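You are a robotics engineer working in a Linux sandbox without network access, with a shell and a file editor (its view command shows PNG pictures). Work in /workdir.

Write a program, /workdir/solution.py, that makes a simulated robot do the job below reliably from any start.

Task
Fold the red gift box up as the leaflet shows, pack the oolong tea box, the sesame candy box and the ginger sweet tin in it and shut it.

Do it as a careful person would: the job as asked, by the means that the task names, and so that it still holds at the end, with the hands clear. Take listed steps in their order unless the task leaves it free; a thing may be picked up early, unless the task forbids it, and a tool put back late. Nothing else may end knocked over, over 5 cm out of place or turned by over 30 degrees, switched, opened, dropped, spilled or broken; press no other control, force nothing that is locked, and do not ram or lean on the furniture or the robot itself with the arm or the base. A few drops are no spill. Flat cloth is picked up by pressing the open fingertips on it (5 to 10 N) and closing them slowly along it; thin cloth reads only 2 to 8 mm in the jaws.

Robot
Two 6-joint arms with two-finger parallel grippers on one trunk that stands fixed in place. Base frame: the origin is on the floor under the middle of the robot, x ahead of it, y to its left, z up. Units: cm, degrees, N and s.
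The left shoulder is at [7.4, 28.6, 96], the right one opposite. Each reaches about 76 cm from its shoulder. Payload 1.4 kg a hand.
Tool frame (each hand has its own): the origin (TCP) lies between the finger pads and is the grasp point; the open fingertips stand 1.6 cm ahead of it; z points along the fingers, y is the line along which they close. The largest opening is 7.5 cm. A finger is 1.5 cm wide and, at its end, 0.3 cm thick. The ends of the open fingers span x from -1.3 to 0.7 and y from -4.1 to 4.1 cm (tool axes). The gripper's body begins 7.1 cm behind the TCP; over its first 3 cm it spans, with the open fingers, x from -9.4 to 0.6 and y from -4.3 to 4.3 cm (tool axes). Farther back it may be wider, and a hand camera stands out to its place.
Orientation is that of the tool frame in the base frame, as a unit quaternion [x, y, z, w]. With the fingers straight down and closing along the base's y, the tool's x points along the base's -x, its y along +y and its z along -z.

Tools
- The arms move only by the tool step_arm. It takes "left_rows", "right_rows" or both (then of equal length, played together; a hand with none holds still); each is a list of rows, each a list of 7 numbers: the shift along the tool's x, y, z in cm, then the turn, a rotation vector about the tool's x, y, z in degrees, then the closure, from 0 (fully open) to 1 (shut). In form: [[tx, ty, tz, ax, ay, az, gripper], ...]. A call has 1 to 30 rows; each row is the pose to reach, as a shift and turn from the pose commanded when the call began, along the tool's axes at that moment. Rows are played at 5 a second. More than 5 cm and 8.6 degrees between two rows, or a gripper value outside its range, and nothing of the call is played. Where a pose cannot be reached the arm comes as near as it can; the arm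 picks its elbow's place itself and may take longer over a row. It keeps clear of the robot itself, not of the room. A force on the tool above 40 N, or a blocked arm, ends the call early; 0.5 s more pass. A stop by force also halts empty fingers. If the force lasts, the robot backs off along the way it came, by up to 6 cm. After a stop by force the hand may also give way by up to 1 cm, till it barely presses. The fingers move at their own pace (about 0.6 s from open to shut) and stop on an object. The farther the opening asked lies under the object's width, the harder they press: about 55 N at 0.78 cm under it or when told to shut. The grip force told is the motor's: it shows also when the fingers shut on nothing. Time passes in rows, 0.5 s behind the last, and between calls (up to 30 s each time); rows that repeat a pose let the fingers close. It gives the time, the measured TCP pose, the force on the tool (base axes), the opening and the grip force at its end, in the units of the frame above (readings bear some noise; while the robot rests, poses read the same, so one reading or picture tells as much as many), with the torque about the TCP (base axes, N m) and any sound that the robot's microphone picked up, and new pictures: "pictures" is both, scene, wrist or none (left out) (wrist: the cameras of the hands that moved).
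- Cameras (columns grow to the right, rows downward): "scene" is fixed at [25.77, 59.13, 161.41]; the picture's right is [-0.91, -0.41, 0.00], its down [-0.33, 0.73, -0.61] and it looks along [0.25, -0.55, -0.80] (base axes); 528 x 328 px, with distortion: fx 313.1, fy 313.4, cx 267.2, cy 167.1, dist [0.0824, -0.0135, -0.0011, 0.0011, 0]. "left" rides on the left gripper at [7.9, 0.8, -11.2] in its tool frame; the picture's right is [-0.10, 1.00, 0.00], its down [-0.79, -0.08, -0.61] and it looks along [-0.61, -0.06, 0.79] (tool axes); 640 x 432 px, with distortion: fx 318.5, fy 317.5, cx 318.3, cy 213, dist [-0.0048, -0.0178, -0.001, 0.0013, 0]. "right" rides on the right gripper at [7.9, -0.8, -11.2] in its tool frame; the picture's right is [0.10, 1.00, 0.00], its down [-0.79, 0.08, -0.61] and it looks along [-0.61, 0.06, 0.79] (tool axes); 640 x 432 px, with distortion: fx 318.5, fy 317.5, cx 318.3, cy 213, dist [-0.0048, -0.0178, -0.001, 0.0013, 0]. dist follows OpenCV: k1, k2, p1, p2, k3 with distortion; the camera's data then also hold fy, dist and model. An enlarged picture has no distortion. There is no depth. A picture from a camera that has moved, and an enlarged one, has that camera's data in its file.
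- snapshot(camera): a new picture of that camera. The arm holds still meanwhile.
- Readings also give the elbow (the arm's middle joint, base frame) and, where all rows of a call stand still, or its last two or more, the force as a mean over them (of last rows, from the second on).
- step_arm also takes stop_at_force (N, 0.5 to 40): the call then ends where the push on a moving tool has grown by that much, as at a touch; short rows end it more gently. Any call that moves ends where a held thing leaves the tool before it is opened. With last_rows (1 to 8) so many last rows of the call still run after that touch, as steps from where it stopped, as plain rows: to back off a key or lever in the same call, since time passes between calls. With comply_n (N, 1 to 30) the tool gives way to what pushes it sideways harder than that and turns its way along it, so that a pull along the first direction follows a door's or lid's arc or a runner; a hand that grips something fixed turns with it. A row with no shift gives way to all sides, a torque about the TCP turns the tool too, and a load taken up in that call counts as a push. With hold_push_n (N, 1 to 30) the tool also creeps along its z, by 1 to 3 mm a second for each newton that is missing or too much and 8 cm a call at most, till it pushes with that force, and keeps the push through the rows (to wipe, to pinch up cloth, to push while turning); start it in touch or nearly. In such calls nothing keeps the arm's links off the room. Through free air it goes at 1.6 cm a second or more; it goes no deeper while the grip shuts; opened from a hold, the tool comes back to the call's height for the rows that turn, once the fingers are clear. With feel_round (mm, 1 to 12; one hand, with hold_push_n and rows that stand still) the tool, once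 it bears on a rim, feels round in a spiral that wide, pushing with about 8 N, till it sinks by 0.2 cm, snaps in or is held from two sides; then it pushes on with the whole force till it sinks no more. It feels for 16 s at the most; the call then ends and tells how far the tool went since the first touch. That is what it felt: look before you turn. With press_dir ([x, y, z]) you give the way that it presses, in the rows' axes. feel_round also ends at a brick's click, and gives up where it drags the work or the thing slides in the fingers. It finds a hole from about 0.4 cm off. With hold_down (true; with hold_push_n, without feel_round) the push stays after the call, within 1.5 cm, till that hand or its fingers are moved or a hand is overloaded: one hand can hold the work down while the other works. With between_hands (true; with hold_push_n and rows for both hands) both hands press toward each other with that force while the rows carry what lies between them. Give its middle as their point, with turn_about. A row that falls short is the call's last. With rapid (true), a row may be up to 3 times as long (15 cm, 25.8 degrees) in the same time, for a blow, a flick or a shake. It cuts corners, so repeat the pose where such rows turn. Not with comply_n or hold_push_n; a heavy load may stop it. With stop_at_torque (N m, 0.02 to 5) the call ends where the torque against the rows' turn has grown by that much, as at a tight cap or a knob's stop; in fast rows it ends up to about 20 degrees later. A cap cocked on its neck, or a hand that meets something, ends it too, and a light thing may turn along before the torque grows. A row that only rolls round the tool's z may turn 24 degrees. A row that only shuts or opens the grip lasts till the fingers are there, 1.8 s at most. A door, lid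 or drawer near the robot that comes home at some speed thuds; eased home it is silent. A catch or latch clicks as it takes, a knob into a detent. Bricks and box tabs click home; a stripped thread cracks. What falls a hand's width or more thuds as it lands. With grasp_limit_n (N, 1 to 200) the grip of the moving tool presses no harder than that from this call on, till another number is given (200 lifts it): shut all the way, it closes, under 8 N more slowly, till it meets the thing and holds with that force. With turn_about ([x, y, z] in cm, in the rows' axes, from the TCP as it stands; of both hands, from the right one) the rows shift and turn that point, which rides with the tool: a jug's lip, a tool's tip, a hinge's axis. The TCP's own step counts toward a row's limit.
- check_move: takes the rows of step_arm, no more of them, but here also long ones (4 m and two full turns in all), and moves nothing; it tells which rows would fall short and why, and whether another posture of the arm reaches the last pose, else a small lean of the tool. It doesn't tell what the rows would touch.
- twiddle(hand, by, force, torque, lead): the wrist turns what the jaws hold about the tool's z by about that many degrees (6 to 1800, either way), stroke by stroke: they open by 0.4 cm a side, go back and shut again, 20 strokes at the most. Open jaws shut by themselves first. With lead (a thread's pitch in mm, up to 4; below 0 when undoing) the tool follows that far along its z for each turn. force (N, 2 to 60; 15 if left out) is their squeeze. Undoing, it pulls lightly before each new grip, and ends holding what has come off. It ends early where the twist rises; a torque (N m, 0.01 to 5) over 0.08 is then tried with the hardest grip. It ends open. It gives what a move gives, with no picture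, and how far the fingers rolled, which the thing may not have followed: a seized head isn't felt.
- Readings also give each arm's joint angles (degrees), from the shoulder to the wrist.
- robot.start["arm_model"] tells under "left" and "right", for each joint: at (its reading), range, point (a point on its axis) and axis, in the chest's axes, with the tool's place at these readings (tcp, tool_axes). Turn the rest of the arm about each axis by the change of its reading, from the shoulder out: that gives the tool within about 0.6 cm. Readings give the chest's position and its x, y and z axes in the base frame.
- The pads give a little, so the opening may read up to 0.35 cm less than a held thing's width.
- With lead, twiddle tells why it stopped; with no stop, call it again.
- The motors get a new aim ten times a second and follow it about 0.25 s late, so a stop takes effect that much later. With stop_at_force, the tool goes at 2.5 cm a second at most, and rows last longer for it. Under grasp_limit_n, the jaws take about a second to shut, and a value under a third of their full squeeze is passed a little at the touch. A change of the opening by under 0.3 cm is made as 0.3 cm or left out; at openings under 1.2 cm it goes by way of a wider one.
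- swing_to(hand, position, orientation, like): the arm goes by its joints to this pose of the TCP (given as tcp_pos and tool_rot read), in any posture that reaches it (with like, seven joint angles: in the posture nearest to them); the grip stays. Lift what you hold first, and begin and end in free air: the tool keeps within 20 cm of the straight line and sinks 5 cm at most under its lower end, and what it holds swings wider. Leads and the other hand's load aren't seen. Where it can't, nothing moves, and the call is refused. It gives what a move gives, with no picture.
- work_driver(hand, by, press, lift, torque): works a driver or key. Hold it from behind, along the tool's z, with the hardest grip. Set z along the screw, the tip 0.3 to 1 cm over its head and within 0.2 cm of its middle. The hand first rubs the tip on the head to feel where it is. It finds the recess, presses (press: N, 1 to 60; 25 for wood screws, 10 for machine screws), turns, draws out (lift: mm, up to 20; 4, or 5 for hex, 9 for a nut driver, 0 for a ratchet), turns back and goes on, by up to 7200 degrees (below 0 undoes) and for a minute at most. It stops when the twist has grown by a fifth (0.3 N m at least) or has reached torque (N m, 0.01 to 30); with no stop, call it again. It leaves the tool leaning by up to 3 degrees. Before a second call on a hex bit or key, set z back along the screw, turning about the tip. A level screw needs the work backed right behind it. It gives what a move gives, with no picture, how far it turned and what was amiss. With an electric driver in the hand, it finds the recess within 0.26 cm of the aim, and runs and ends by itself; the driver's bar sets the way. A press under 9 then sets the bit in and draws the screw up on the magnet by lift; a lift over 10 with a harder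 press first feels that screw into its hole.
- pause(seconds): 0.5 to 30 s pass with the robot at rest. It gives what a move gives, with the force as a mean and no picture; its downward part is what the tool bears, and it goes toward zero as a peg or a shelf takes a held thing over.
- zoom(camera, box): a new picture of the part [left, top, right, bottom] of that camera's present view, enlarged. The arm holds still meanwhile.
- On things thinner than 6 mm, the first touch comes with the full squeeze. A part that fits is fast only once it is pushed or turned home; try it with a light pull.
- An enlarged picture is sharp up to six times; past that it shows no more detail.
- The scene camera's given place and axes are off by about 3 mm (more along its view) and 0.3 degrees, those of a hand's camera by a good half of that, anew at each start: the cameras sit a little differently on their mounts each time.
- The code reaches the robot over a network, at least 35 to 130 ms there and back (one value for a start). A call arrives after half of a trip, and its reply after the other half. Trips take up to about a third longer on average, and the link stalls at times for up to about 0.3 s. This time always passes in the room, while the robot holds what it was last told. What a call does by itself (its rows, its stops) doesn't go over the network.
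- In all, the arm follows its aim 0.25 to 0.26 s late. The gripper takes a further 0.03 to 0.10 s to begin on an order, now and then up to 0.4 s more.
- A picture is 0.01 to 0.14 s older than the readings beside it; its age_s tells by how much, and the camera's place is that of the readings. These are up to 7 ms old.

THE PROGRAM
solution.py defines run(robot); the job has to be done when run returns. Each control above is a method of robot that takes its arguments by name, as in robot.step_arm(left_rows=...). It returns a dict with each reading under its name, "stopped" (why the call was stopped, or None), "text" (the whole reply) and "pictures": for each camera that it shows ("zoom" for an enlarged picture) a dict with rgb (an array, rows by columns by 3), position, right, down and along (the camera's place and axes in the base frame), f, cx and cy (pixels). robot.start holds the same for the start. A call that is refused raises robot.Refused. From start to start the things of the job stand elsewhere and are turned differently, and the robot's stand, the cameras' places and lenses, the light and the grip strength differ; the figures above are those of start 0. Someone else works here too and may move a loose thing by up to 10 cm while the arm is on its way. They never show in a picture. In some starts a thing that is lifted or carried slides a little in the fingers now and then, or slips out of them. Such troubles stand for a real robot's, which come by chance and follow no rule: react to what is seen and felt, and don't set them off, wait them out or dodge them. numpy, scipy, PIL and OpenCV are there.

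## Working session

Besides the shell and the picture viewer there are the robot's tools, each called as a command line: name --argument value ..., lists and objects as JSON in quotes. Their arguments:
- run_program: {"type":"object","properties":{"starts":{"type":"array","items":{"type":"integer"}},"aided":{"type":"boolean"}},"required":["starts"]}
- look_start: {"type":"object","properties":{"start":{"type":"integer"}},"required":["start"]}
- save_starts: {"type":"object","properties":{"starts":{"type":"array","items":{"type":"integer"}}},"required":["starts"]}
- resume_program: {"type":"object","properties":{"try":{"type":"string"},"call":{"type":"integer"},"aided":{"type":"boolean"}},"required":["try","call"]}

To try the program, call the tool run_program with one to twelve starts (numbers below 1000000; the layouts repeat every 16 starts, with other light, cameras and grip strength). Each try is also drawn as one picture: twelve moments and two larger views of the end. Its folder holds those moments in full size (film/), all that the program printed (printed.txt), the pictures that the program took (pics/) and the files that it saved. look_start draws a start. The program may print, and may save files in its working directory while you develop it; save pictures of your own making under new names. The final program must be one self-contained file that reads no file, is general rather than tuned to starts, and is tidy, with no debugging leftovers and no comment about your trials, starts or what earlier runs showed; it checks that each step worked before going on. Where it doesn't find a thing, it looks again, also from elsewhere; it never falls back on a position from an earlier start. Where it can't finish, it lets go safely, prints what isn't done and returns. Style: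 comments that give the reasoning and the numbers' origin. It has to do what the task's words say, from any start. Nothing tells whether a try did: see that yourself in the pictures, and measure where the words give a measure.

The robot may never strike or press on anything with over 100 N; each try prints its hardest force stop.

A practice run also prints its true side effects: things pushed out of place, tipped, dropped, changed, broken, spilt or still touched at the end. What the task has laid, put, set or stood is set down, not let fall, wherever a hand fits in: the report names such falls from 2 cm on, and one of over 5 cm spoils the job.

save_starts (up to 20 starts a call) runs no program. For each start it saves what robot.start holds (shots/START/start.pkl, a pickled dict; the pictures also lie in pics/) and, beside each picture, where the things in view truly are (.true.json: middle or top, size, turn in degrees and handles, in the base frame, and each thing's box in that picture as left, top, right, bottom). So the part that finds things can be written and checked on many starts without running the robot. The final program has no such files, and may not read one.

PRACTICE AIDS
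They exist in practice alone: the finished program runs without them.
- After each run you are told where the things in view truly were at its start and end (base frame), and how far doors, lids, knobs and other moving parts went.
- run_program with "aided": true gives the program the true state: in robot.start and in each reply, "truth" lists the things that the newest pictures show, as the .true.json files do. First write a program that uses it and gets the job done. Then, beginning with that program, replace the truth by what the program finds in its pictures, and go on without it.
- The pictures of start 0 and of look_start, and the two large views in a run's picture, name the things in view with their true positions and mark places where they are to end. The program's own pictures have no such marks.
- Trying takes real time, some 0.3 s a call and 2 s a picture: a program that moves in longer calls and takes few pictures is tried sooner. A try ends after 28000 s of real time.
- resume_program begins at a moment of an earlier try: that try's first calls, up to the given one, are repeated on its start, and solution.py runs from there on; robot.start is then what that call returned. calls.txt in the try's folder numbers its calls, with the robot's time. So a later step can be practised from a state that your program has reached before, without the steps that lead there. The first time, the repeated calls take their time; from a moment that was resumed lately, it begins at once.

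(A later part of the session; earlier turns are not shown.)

```bash
cd /workdir; ls; for k in 182 187 188; do echo == $k; cat runs/097_start$k/printed.txt; wc -l runs/097_start$k/calls.txt; ls runs/097_start$k/pics | wc -l; done
```

```text
__pycache__
all_scene.png
arm0.py
body.pkl
c1.py
c2.py
c3.py
core.py
d0.txt
d1.txt
dbg.py
dbg2.py
dbg3.py
dev.py
dg.py
dry.py
dry.txt
dump.py
e1.py
e2.py
e3.py
e4.py
e5.py
ed.py
ev.py
ev2.py
f1.py
f2.py
f3.py
f4.py
f5.py
fake.py
items.py
iv.py
iv2.py
iv3.py
last.sh
leaf_all.png
lg.sh
lib.py
mk.sh
mos.py
offs.pkl
offs.py
offs2.py
old
p15.py
p16.py
pic.py
pics
pl.py
probe1.pkl
probe2.pkl
qs.py
rect.png
runs
s1_geo.py
s2_box.py
s3_see.py
s4_bot.py
s5_fold.py
s6_pack.py
s7_run.py
shots
show.py
solution.py
start0
t10.py
t11.py
t12.py
t13.py
t14.py
t15.py
t16.py
t17.py
t18.py
t19.py
t20.py
t21.py
t22.py
t23.py
t24.py
t25.py
t26.py
t27.py
t28.py
t29.py
t30.py
t31.py
t32.py
t33.py
t34.py
t35.py
t36.py
t37.py
t38.py
t5.py
t6.py
t7.py
t8.py
t9.py
top.py
top2.py
v.png
vis.py
wall.py
== 182
Giving up: the sesame candy box cannot be brought into the box. Not done: pack the sesame candy box; pack the ginger sweet tin; set the things clear of the lid's wings; fold the lid's left wing; fold the lid's right wing; shut the lid.
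901 runs/097_start182/calls.txt
612
== 187
Giving up: the lid cannot be lifted. Not done: raise the back wall; fold the ears in on the right; lock the side wall on the right; fold the ears in on the left; lock the side wall on the left; fold the lid's tuck flap; set the box ready for packing; pack the oolong tea box; pack the sesame candy box; pack the ginger sweet tin; set the things clear of the lid's wings; fold the lid's left wing; fold the lid's right wing; shut the lid.
285 runs/097_start187/calls.txt
150
== 188
Giving up: the sesame candy box cannot be brought into the box. Not done: pack the sesame candy box; pack the ginger sweet tin; set the things clear of the lid's wings; fold the lid's left wing; fold the lid's right wing; shut the lid.
894 runs/097_start188/calls.txt
598
```

```bash
cd /workdir; cat s6_pack.py
```

```text
# -------------------------------------------------------------------------------------- packing

PADS = vec(0, 0, .9)    # the middle of the pads' bearing on a low thing, in the tool frame
HOLD = 1.15             # its height over the thing's bottom, which leaves the tips 0.5 cm clear
WINGS = 8.7             # the lid's wings come down just beyond this X, at either end
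PACK_PLACE = (40, 12, -122)


class Item:
    """A thing to pack: its size, and the spot in the box over which the hand lets it go.

    The three lie side by side, clear of where the wings and the tuck flap will come down; none may
    reach further to the right than its `limit`. The fingers thicken upward, so near a wall the
    hand has to lean away from it by `lean`.
    """

    def __init__(self, name, colour, size, spot, limit, lean):
        self.name, self.colour, self.size = name, colour, size
        self.spot, self.limit, self.lean = spot, limit, lean
        self.round = size[0] == size[1]
        self.place = None       # x, y, z of the middle of its bottom, and its heading
        self.level = None       # the height of what it lies on
        self.tilt = None        # of the hand that brings it into the box
        self.plans = []         # heading, tilt and lean of the grasps that have come to nothing
        self.missed = []        # places at which the hand's camera has not found it
        self.double = None      # an item that can be mistaken for this one

    def outline(self):
        if self.round:
            return self.size[0] / 2 * np.c_[cos(np.arange(0, 360, 15)), sin(np.arange(0, 360, 15))]
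        return rectangle(*self.size[:2])

    def corners(self, place):
        flat = self.outline() @ rot_z(place[3])[:2, :2].T
        return np.vstack([np.c_[flat, np.full(len(flat), z)] for z in (0, self.size[2])]) + place[:3]

    def covers(self, point):
        if self.place is None:
            return False
        return (np.abs((point[:3] - self.place[:3]) @ rot_z(self.place[3]))[:2] * 2 < self.size[:2]).all()


def items():
    tea = Item('oolong tea box', 'green', (11.5, 4.6, 2.2), (-1, 2.9), WINGS, 17)
    candy = Item('sesame candy box', 'yellow', (10, 4.4, 1.8), (-3.2, -2.1), 2.9, -17)
    tin = Item('ginger sweet tin', 'orange', (4.9, 4.9, 1.8), (5.4, -1.7), WINGS, -14)
    tin.double = candy      # in the red box's shade, yellow turns orange
    return [tea, candy, tin]


def patch(view, item, expected):
    """The item's silhouette: the hull of its colour's blob near `expected`, which fills in print
    and glare. Glare turns the tin's lid pink, and its gold rim reads as yellow."""
    mask = view.colour(item.colour)
    if item.round:
        mask = np.maximum(mask, view.colour('pink') * cv2.dilate(expected, np.ones((9, 9), np.uint8)))
    mask = cv2.morphologyEx(mask, cv2.MORPH_OPEN, np.ones((3, 3), np.uint8))
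    if item.round:
        mask = np.maximum(mask, view.colour('yellow') * cv2.dilate(mask, np.ones((15, 15), np.uint8)))
    count, labels = cv2.connectedComponents(np.uint8(cv2.morphologyEx(mask, cv2.MORPH_CLOSE, np.ones((5, 5)))))
    nearness = np.exp(-cv2.distanceTransform(1 - expected, cv2.DIST_L2, 3) / 60)
    weights = np.bincount(labels.ravel(), (mask * nearness).ravel(), count)[1:]
    inside = np.bincount(labels.ravel(), expected.ravel(), count) / np.bincount(labels.ravel(), None, count).clip(1)
    silhouette = np.zeros(mask.shape, np.uint8)
    if count > 1:
        blobs = [1 + weights.argmax(), *(1 + np.flatnonzero(inside[1:] > .8))]
        cv2.fillConvexPoly(silhouette, cv2.convexHull(cv2.findNonZero(np.uint8(np.isin(labels, blobs)))), 1)
    return silhouette


def off_rim(tray, points):
    """How far points lie outside the tray's rim; negative on the tray."""
    return (np.abs((points[..., :2] - tray[:2]) @ rot_z(tray[2])[:2, :2]) - (8, 12)).max(-1)


def search_item(b, item, views, reach):
    """Look for the item's colour and shape on the table, up to `reach` cm from the tray."""
    beside_box = (np.abs((MAP - b.box.place[:2]) @ b.box.R[:2, :2]) > (12, 8)).any(2)
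    where = (MAP[..., 0] > b.edge + 1) & (MAP[..., 1] > -48) & (off_rim(b.tray, MAP) < reach) & beside_box
    for place in item.missed:
        where &= np.linalg.norm(MAP - place[:2], axis=2) > 5
    seen = np.max([view.from_above(view.colour(item.colour), 2) for view in views], 0) * where
    place, match = best_match(seen, -.3 * seen, [item.outline()], [0] if item.round else range(0, 180, 6))
    if match < .25:
        return False
    item.place = vec(*place[:2], TABLE + (.4 if off_rim(b.tray, place) < 0 else .15), place[2])
    item.level = item.place[2]
    return True


def fit_item(item, view, play=.9):
    """Fit the item's outline to its silhouette; tells whether the two agree. Its size in the picture
    gives its height too, within `play` cm of the expected, which makes up for the arm's own error."""
    camera, not_red = view.camera(), np.uint8(1 - view.red)

    def covered(points):
        hull = cv2.convexHull(np.int32(16 * project(camera, points).clip(-999, 1999)))
        return cv2.fillConvexPoly(np.zeros(view.red.shape, np.uint8), hull, 1, shift=4)

    def cost(place):
        """One less the overlap of the two, over their union. Glare may hide the top's colour,
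        but it does not turn it red."""
        corners = item.corners(place)
        outline, top = covered(corners), covered(corners[len(corners) // 2:])
        both, glare = cv2.countNonZero(outline & mask), cv2.countNonZero(top & ~mask & not_red)
        union = cv2.countNonZero(outline) + cv2.countNonZero(mask) - both - (.8 if play else 1) * glare
        off = abs(place[2] - item.level)
        return 1 - both / max(union, 1) + .01 * off ** 2 + max(off - play, 0)

    place, ray = item.place.copy(), item.place[:3] - camera['position']
    flat = [(1, 0, 0, 0), (0, 1, 0, 0)] + [(0, 0, 0, 10)] * (not item.round)
    for axes, sizes in ((flat, (3, 1.5, .7, .3)), (flat + [(*ray / np.linalg.norm(ray), 0)], (.6, .3, .15, .07))):
        mask = patch(view, item, covered(item.corners(place)))
        place = descend(cost, place, axes, sizes)
    if cost(place) > (.4 if play else .55) or mask.sum() < 300:
        return False
    item.place = place
    return True


def over_item(item, heading, tilt, lean, height=0, width=6.6):
    """The right hand astride the item, its camera toward `heading` and its fingers tilted away.
    Higher up it keeps to the camera's side, which brings the whole item into the picture."""
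    heading += 0 if item.round else wrap(item.place[3] - heading, 180)
    R = rot_z(heading) @ rot_x(lean) @ aimed(180, tilt, 0)
    place = item.place[:3] + rot_z(heading) @ (ramp(height, (1, 0), (8, 4)), 0, HOLD + height)
    return Goal(place - R @ PADS, R, closure_for(width))


def into_box(b, item, tilt, spot, width):
    """The way down into the box: through its middle, then aside and leaning, until the item's
    lower edge touches the floor. Tilted, the hand's broad back clears the left wall."""
    low = 2 * HALF_CARD + HOLD * cos(item.lean) + item.size[1] / 2 * abs(sin(item.lean))
    return [b.at((spot[0], y, z), rot_x(lean) @ aimed(180, tilt, 0), closure_for(width), PADS)
            for y, z, lean in ((-.8, 12, 4), (.2 * spot[1], 8, .2 * item.lean), (.6 * spot[1], 5.5, .6 * item.lean),
                               (spot[1], 4.2, item.lean), (spot[1], low, item.lean))]


def hand_gaps(b, goal, frames):
    """How well the right hand fits at a goal: its reach, and its room to the box, the trunk, the
    things on the table and the furniture."""
    q, miss = b.arm['right'].solve(goal.p, goal.R)
    S = b.arm['right'].spheres(q, goal.closure)
    return [b.arm['right'].slack(q) / 5 - 4 * miss, panel_gap(frames, S) + .5, 1.5 * trunk_gap(S),
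            (S[20:, 2] - S[20:, 3]).min() - TABLE - 2.6, furniture_gap(b.edge, S)]


def plan_grasp(b, item):
    """The heading, tilt and lean of the hand at the tray and its tilt in the box that suit both
    places best. Where the two tilts differ, the item comes level in the fingers as it is set down."""
    frames = b.box.frames()
    walls = {name: frame for name, frame in frames.items() if 'wall' in name}       # the lid gives way

    def cost(goals, panels):
        """Gaps under 2 cm count; those under 0.5 cm are within the arm's own error, and count far more."""
        gaps = np.array([hand_gaps(b, goal, panels) for goal in goals]).min(0)
        return (np.maximum(2 - gaps, 0) ** 2).sum() + 12 * np.maximum(.5 - gaps[[0, 2, 4]], 0).sum()

    placing = {tilt: cost(into_box(b, item, tilt, item.spot, item.size[1] + 1), walls) for tilt in range(15, 41, 5)}
    headings = range(0, 360, 30) if item.round else (item.place[3], item.place[3] + 180)
    plans = []
    for plan in itertools.product(headings, range(10, 41, 5), (0, 10, -10, 15, -15)):
        _, tilt, lean = plan
        goal = over_item(item, *plan)
        tips = goal.p + np.outer((3.7, -3.7), goal.R[:, 1])     # must not land on the tray's rim
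        on_rim = max(3 - np.abs(off_rim(b.tray, tips) + .3).min(), 0)
        tried = sum(np.exp(-np.linalg.norm(wrap(vec(*plan) - old) / (50, 12, 25))) for old in item.plans)
        in_box, later = min((placing[t] + .02 * (t - tilt) ** 2, t) for t in placing)
        # Much tilt spoils the camera's view, and with much lean one finger stands on the tray.
        slant = .02 * (abs(lean) + tilt) + .01 * max(tilt - 28, 0) ** 2 + 5 * (abs(lean) > 10)
        plans.append((in_box + slant + .7 * on_rim ** 2 + 6 * tried, plan, later))
    best = (np.inf,)
    for known, plan, later in sorted(plans):    # the arm's reach takes long to work out, so it comes last
        if known < best[0]:
            best = min(best, (known + cost([over_item(item, *plan, z) for z in (0, 4, 8)], frames), plan, later))
    return best[1:]


def find_item(b, item):
    """Search the scene and the right hand's view; failing that, look again from elsewhere.
    Tells whether the item is seen on the tray or the table."""
    x, y = b.tray[:2]
    lookouts = [(min(x, 46) - 9, y, 100), (32, -30, 98), (36, -12, 104), (30, -42, 100)]
    for place in (None, *lookouts):
        if place:
            b.travel('right', Goal(place, DOWN, 0))
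        views = [b.view('scene'), b.view('right')]
        if any(search_item(b, item, views, reach) for reach in ((1, 12, 40) if place else (1,))):
            return True
    missed, item.missed = item.missed, []
    return bool(missed) and find_item(b, item)


def pick(b, item):
    """Home in on the item with the hand's camera and lift it with a light grip."""
    def over(*how):
        return over_item(item, *plan, *how)

    def shift():
        """By how much a new picture moves the item's corners; None if it does not show the item."""
        before = item.corners(item.place)
        if fit_item(item, b.view('right')):
            return np.abs(item.corners(item.place) - before).max()

    for _ in range(4):      # till it is seen where it was expected
        plan, tilt = plan_grasp(b, item)
        b.travel('right', over(8))
        moved = shift()
        if moved is None or moved < 3:
            break
    for _ in range(4):
        if moved is not None and moved < 5:
            b.track('right', over(3.2), speed=2)
            moved = shift()
        if moved is None or moved < .7:
            break
    if moved is None or moved > 1.5:
        item.missed += [item.place] * (moved is None)
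        item.place = None
        return
    b.track('right', over(2.8), over(1), over(0), speed=1.2)
    if b.pose('right')[0][2] < over(0).p[2] + .8:       # else a finger has landed on something
        b.move('right', *[over(0, 0)] * 8, grasp_limit_n=9)
    if abs(b.width('right') - item.size[1]) > .7:
        item.plans.append(plan)
        b.relax('right')
        b.move('right', *[over(0)] * 3, over(8))
        item.place = None
        return
    p, R, item.tilt = over(0).p, over(0).R, tilt
    b.load['right'] = [(*R.T @ (corner - p), .3) for corner in item.corners(item.place)]
    b.move('right', over(1, 0), over(5, 0), speed=1.5)
    if b.width('right') < item.size[1] - 1:
        raise Dropped


def let_item_go(b, item, spot, rise=0):
    """Slide the item along the floor till the hand is over the spot, open, and leave the box."""
    held, opened = ([goal.shifted((0, 0, rise)) for goal in into_box(b, item, item.tilt, spot, width)]
                    for width in (0, item.size[1] + 1.1))
    b.track('right', held[-1], held[-1], speed=1)
    b.load['right'] = []
    b.move('right', *[opened[-1]] * 4)
    b.move('right', *opened[-2::-1], speed=1.5)
    b.relax('right')


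def set_down(b, item):
    """Carry the item into the box, allowing for any slip in the fingers, and let it go."""
    b.approach('right', lambda: into_box(b, item, item.tilt, item.spot, 0)[0])
    p, R = b.pose('right')
    unslipped = vec(*p + R @ PADS - (0, 0, HOLD), b.box.place[2])
    item.place, item.level = unslipped.copy(), unslipped[2]
    fit_item(item, b.view('right'))
    if b.width('right') < 1:
        raise Dropped
    tipped = abs(item.place[3] - unslipped[3]) > 8      # the fit takes it for level, and so turns it
    along, _, up = np.clip((item.place - unslipped)[:3] @ b.box.R, (-2, 0, -.8), (2, 0, 0)) * (not tipped)
    spot = item.spot[0] - along * (not item.round), item.spot[1]    # the fingers hide too much of the tin
    # A long box goes down midway between the side walls, where it has room to come level if it has
    # tipped in the fingers. The hand then has to give way as the box pivots on its lower end.
    way = into_box(b, item, item.tilt, spot if item.round else (-1, spot[1]), 0)
    b.track('right', *[goal.shifted((0, 0, -up)) for goal in way[1:]], speed=1.5)
    bottom = way[-1].shifted((0, 0, -up))
    for _ in range(5):
        lag = (b.pose('right')[0] - bottom.p) @ b.box.R
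        if lag[2] < .9:
            break
        b.relax('right')
        bottom = bottom.shifted(np.clip(lag[0], -.7, .7) * b.box.R[:, 0])
        b.move('right', Goal(bottom.p, bottom.R, force=vec(0, 0, -5)), speed=1)
    let_item_go(b, item, spot, -up)


def look_in(b, item=None):
    """Look down into the box, which also sets the arm's offsets right for working in it."""
    b.approach('right', lambda: over_box(b, item))
    b.look('right')


def over_box(b, item=None):
    """The camera looks ahead of the fingers, so for the box's right end it has to stand further back."""
    x, tilt = (5, 9) if item and item.spot[0] > 0 else (2.5, 14)
    return b.at((x, -1, 13), rot_x(4) @ aimed(180, tilt, 0), 0, PADS)


def lies_in_box(b, item, nowhere_else=False):
    """Whether the item is seen in the box. A sighting on top of its double only counts when it
    has been looked for everywhere else."""
    look_in(b, item)
    item.place = vec(*b.box.origin + b.box.R @ (*item.spot, 2 * HALF_CARD), b.box.place[2])
    item.level = item.place[2]
    if fit_item(item, b.view('right'), play=0):
        inside = (np.abs((item.place[:3] - b.box.origin) @ b.box.R)[:2] < (9, 6)).all()
        if inside and (nowhere_else or not (item.double and item.double.covers(item.place))):
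            return True
    item.place = None
    return False


def bring_in(b, item):
    """An item that slips out on the way is found and picked up again."""
    for _ in range(10):
        try:
            if not b.load['right']:
                if item.place is None and not find_item(b, item):
                    if item.tilt and lies_in_box(b, item, nowhere_else=True):
                        return
                    raise Stuck(f'the {item.name} is nowhere to be seen')
                pick(b, item)
            if b.load['right']:
                set_down(b, item)
                if lies_in_box(b, item):
                    return
        except (Dropped, Bumped):
            if abs(b.width('right') - item.size[1]) > .7 or not b.load['right']:
                b.load['right'], item.place = [], None
            near_box = np.linalg.norm(b.tip('right')[:2]) < 18
            b.back_off('right')
            if near_box and item.tilt and not b.load['right'] and lies_in_box(b, item):
                return
    raise Stuck(f'the {item.name} cannot be brought into the box')


def slide_item(b, item):
    """Take the item again where it lies in the box, and slide it to its spot."""
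    x, y, _ = (item.place[:3] - b.box.origin) @ b.box.R
    at = (x if item.round else np.clip(x, -3, 1)), y - ramp(item.lean, (-17, -.4), (17, .4))
    way = into_box(b, item, item.tilt, at, item.size[1] + 1.6)
    b.travel('right', way[0])
    b.track('right', *way[1:], speed=1.5)
    b.move('right', *[Goal(way[-1].p, way[-1].R, 1)] * 8, grasp_limit_n=9)
    if abs(b.width('right') - item.size[1]) < .7:
        return let_item_go(b, item, (at[0] + item.spot[0] - x, item.spot[1]))
    b.relax('right')        # a finger has missed its side; opening wide down here would crush the things
    b.move('right', *into_box(b, item, item.tilt, at, b.width('right') + .6)[-2::-1], speed=1.5)


def pack(b, item):
    """See that the item lies in the box, and within its part of the floor."""
    for _ in range(3):
        if not (item.tilt and lies_in_box(b, item)):
            bring_in(b, item)
        x = (item.corners(item.place) - b.box.origin) @ b.box.R[:, 0]
        if -WINGS < x.min() and x.max() < item.limit:
            return
        attempt(b, 'right', slide_item, item)


def check_packing(b, things):
    """One thing may have pushed another aside."""
    for item in things[:-1]:
        item.limit = WINGS
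        pack(b, item)


def make_ready(b):
    """Turn the box so that the right arm reaches into it along its length."""
    keys = [('right', into_box(b, item, 25, item.spot, 0)[i]) for item in items() for i in (0, -1)]
    keys += [('right', over_box(b)), ('right', Grip.pose(b.box, 'right', True))]
    hold(b, 'right', b.best_place(PACK_PLACE, keys), wide=True)
    let_go(b)
    look_in(b)
```

```bash
cd /workdir; cat mos.py; ls runs/097_start182; tail -n +560 runs/097_start182/calls.txt | cut -c1-150 | head -120
```

```text
import sys,cv2,glob
from pic import mosaic
d=sys.argv[3];a,b=int(sys.argv[4]),int(sys.argv[5]);ex=sys.argv[6] if len(sys.argv)>6 else ''
fs=sorted([(int(f.split('/')[-1].split('_')[0]),f) for f in glob.glob(f'runs/{d}/pics/*.png')])
mosaic([(f.split('/')[-1][:-4],cv2.imread(f)) for n,f in fs if a<=n<=b and ex in f],int(sys.argv[1]),int(sys.argv[2]))
calls.txt
film
film.png
pics
printed.txt
solution.py
560 885.4 s step_arm
561 893.9 s pause
562 896.4 s step_arm
563 896.4 s zoom
564 896.5 s snapshot
565 896.6 s snapshot
566 900.8 s step_arm
567 900.9 s zoom
568 900.9 s snapshot
569 902.2 s step_arm
570 903.2 s step_arm
571 904.1 s step_arm
572 904.9 s step_arm
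573 905.7 s step_arm
574 906.4 s step_arm
575 907.4 s step_arm
576 908.2 s step_arm
577 908.9 s step_arm
578 909.7 s step_arm
579 910.5 s step_arm
580 911.2 s step_arm
581 911.3 s zoom
582 911.3 s snapshot
583 911.4 s snapshot
584 915.2 s step_arm
585 916.0 s step_arm
586 917.3 s step_arm
587 918.5 s step_arm
588 919.3 s step_arm
589 920.5 s step_arm
590 921.7 s step_arm
591 922.5 s step_arm
592 923.5 s step_arm
593 924.4 s step_arm
594 925.4 s step_arm
595 926.3 s step_arm
596 927.3 s step_arm
597 928.2 s step_arm
598 929.4 s step_arm
599 930.2 s step_arm
600 931.3 s step_arm
601 932.0 s step_arm
602 934.0 s step_arm
603 935.8 s step_arm
604 937.9 s step_arm
605 940.5 s step_arm
606 942.7 s step_arm
607 945.3 s step_arm
608 947.5 s step_arm
609 950.0 s step_arm
610 952.2 s step_arm
611 954.8 s step_arm
612 957.0 s step_arm
613 959.5 s step_arm
614 961.5 s step_arm
615 963.3 s step_arm
616 967.1 s step_arm
617 970.9 s step_arm
618 974.0 s step_arm
619 975.2 s step_arm
620 976.6 s step_arm
621 980.5 s step_arm
622 981.9 s step_arm
623 982.7 s step_arm
624 983.5 s step_arm
625 984.9 s step_arm
626 986.2 s step_arm
627 990.9 s step_arm
628 994.7 s step_arm
629 994.8 s zoom
630 994.9 s snapshot
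631 996.6 s step_arm
632 998.5 s step_arm
633 1000.9 s step_arm
634 1001.0 s zoom
635 1005.5 s step_arm
636 1005.6 s zoom
637 1005.6 s snapshot
638 1005.7 s snapshot
639 1007.0 s step_arm
640 1007.9 s step_arm
641 1009.1 s step_arm
642 1011.2 s step_arm
643 1012.0 s step_arm
644 1012.7 s step_arm
645 1013.6 s step_arm
646 1014.5 s step_arm
647 1015.5 s step_arm
648 1016.5 s step_arm
649 1017.2 s step_arm
650 1018.0 s step_arm
651 1043.5 s pause
652 1045.1 s step_arm
653 1046.3 s step_arm
654 1047.8 s step_arm
655 1047.9 s zoom
656 1048.0 s snapshot
657 1048.0 s snapshot
658 1053.1 s step_arm
659 1057.9 s step_arm
660 1060.7 s step_arm
661 1060.7 s zoom
662 1062.9 s step_arm
663 1063.7 s step_arm
664 1064.6 s step_arm
665 1065.8 s step_arm
666 1067.2 s step_arm
667 1074.2 s step_arm
668 1078.5 s step_arm
669 1085.4 s step_arm
670 1085.5 s zoom
671 1085.5 s snapshot
672 1085.8 s snapshot
673 1086.0 s snapshot
674 1086.0 s snapshot
675 1094.5 s step_arm
676 1097.9 s step_arm
677 1098.0 s snapshot
678 1099.2 s step_arm
679 1099.2 s snapshot
```

View /workdir/runs/097_start182/film.png

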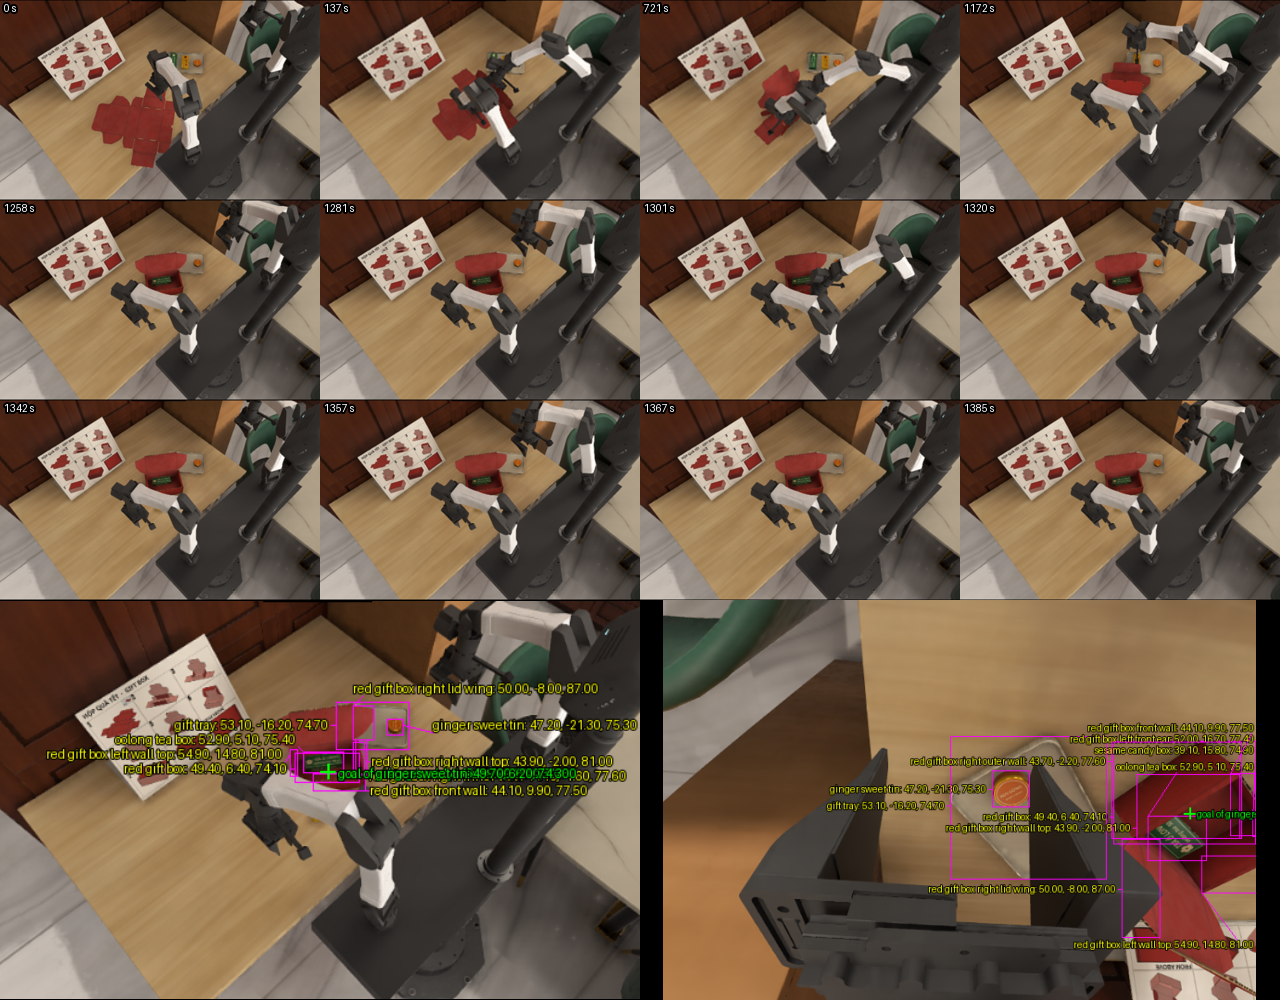

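```bash
cd /workdir; tail -n +680 runs/097_start182/calls.txt | awk '{printf "%s:%s:%s ", $1,$2,substr($4,1,4)}' | cut -c1-2600; echo; ls runs/097_start182/pics/*.png | sed 's/.*\///' | sort -n | tail -n +170 | head -70 | tr '\n' ' '
```

```text
680:1100.0:step 681:1101.0:step 682:1101.8:step 683:1104.0:step 684:1105.5:step 685:1113.0:step 686:1117.0:step 687:1117.0:zoom 688:1117.1:snap 689:1117.3:snap 690:1118.6:step 691:1119.9:step 692:1120.8:step 693:1121.8:step 694:1122.6:step 695:1123.3:step 696:1124.7:step 697:1127.1:step 698:1134.0:step 699:1137.0:step 700:1137.0:zoom 701:1137.1:snap 702:1137.3:snap 703:1137.4:snap 704:1137.5:snap 705:1137.6:snap 706:1144.9:step 707:1147.2:step 708:1147.3:snap 709:1147.4:snap 710:1151.6:step 711:1151.7:snap 712:1152.9:step 713:1152.9:snap 714:1153.9:step 715:1154.9:step 716:1155.7:step 717:1157.4:step 718:1157.5:snap 719:1157.5:snap 720:1167.0:step 721:1168.5:step 722:1168.5:snap 723:1169.9:step 724:1170.0:snap 725:1170.9:step 726:1171.0:snap 727:1172.0:step 728:1172.1:snap 729:1172.2:snap 730:1172.3:snap 731:1176.0:step 732:1176.0:snap 733:1177.6:step 734:1177.6:snap 735:1178.9:step 736:1179.9:step 737:1180.8:step 738:1183.3:step 739:1185.1:step 740:1192.5:step 741:1196.0:step 742:1196.0:zoom 743:1196.1:snap 744:1196.6:snap 745:1198.0:step 746:1199.4:step 747:1200.3:step 748:1201.7:step 749:1202.7:step 750:1204.5:step 751:1205.4:step 752:1206.8:step 753:1209.2:step 754:1211.0:step 755:1211.0:zoom 756:1211.1:snap 757:1211.6:zoom 758:1211.7:snap 759:1213.8:step 760:1213.8:zoom 761:1213.9:snap 762:1214.1:snap 763:1214.2:snap 764:1214.3:snap 765:1214.4:snap 766:1220.2:step 767:1220.2:snap 768:1220.3:snap 769:1224.9:step 770:1225.0:snap 771:1225.1:snap 772:1225.1:snap 773:1230.4:step 774:1230.4:snap 775:1230.5:snap 776:1232.8:step 777:1232.8:snap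 778:1232.9:snap 779:1236.4:step 780:1236.4:snap 781:1236.5:snap 782:1240.4:step 783:1240.5:snap 784:1240.5:snap 785:1240.9:snap 786:1241.0:snap 787:1243.9:step 788:1244.0:snap 789:1244.0:snap 790:1249.9:step 791:1249.9:snap 792:1250.2:snap 793:1250.2:snap 794:1255.5:step 795:1255.5:snap 796:1255.6:snap 797:1258.0:step 798:1258.0:snap 799:1258.1:snap 800:1261.5:step 801:1261.6:snap 802:1261.6:snap 803:1265.9:step 804:1265.9:snap 805:1266.0:snap 806:1266.4:snap 807:1266.4:snap 808:1269.4:step 809:1269.4:snap 810:1269.5:snap 811:1275.3:step 812:1275.4:snap 813:1275.5:snap 814:1275.6:snap 815:1281.1:step 816:1281.2:snap 817:1281.2:snap 818:1283.7:step 819:1283.7:snap 820:1283.8:snap 821:1287.2:step 822:1287.2:snap 823:1287.3:snap 824:1291.3:step 825:1291.3:snap 826:1291.4:snap 827:1291.7:snap 828:1291.8:snap 829:1294.7:step 830:1294.8:snap 831:1294.8:snap 832:1300.7:step 833:1300.8:snap 834:1301.0:snap 835:1301.1:snap 836:1306.3:step 837:1306.4:snap 838:1306.4:snap 839:1308.8:step 840:1308.9:snap 841:1308.9:snap 842:1312

710_zoom.png 719_zoom.png 720_right.png 721_right.png 722_scene.png 723_right.png 726_right.png 728_right.png 736_zoom.png 737_right.png 738_right.png 749_zoom.png 750_right.png 751_right.png 752_right.png 753_scene.png 754_right.png 757_scene.png 758_right.png 760_right.png 762_right.png 767_scene.png 768_right.png 771_right.png 773_right.png 775_right.png 777_right.png 778_scene.png 779_right.png 781_right.png 783_right.png 791_zoom.png 792_right.png 793_right.png 804_zoom.png 805_right.png 806_zoom.png 807_right.png 809_zoom.png 810_right.png 811_right.png 812_right.png 813_scene.png 814_right.png 816_scene.png 817_right.png 819_right.png 820_scene.png 821_right.png 823_scene.png 824_right.png 826_scene.png 827_right.png 829_scene.png 830_right.png 832_scene.png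 833_right.png 834_scene.png 835_right.png 837_scene.png 838_right.png 840_right.png 841_scene.png 842_right.png 844_scene.png 845_right.png 847_scene.png 848_right.png 850_scene.png 851_right.png 
```

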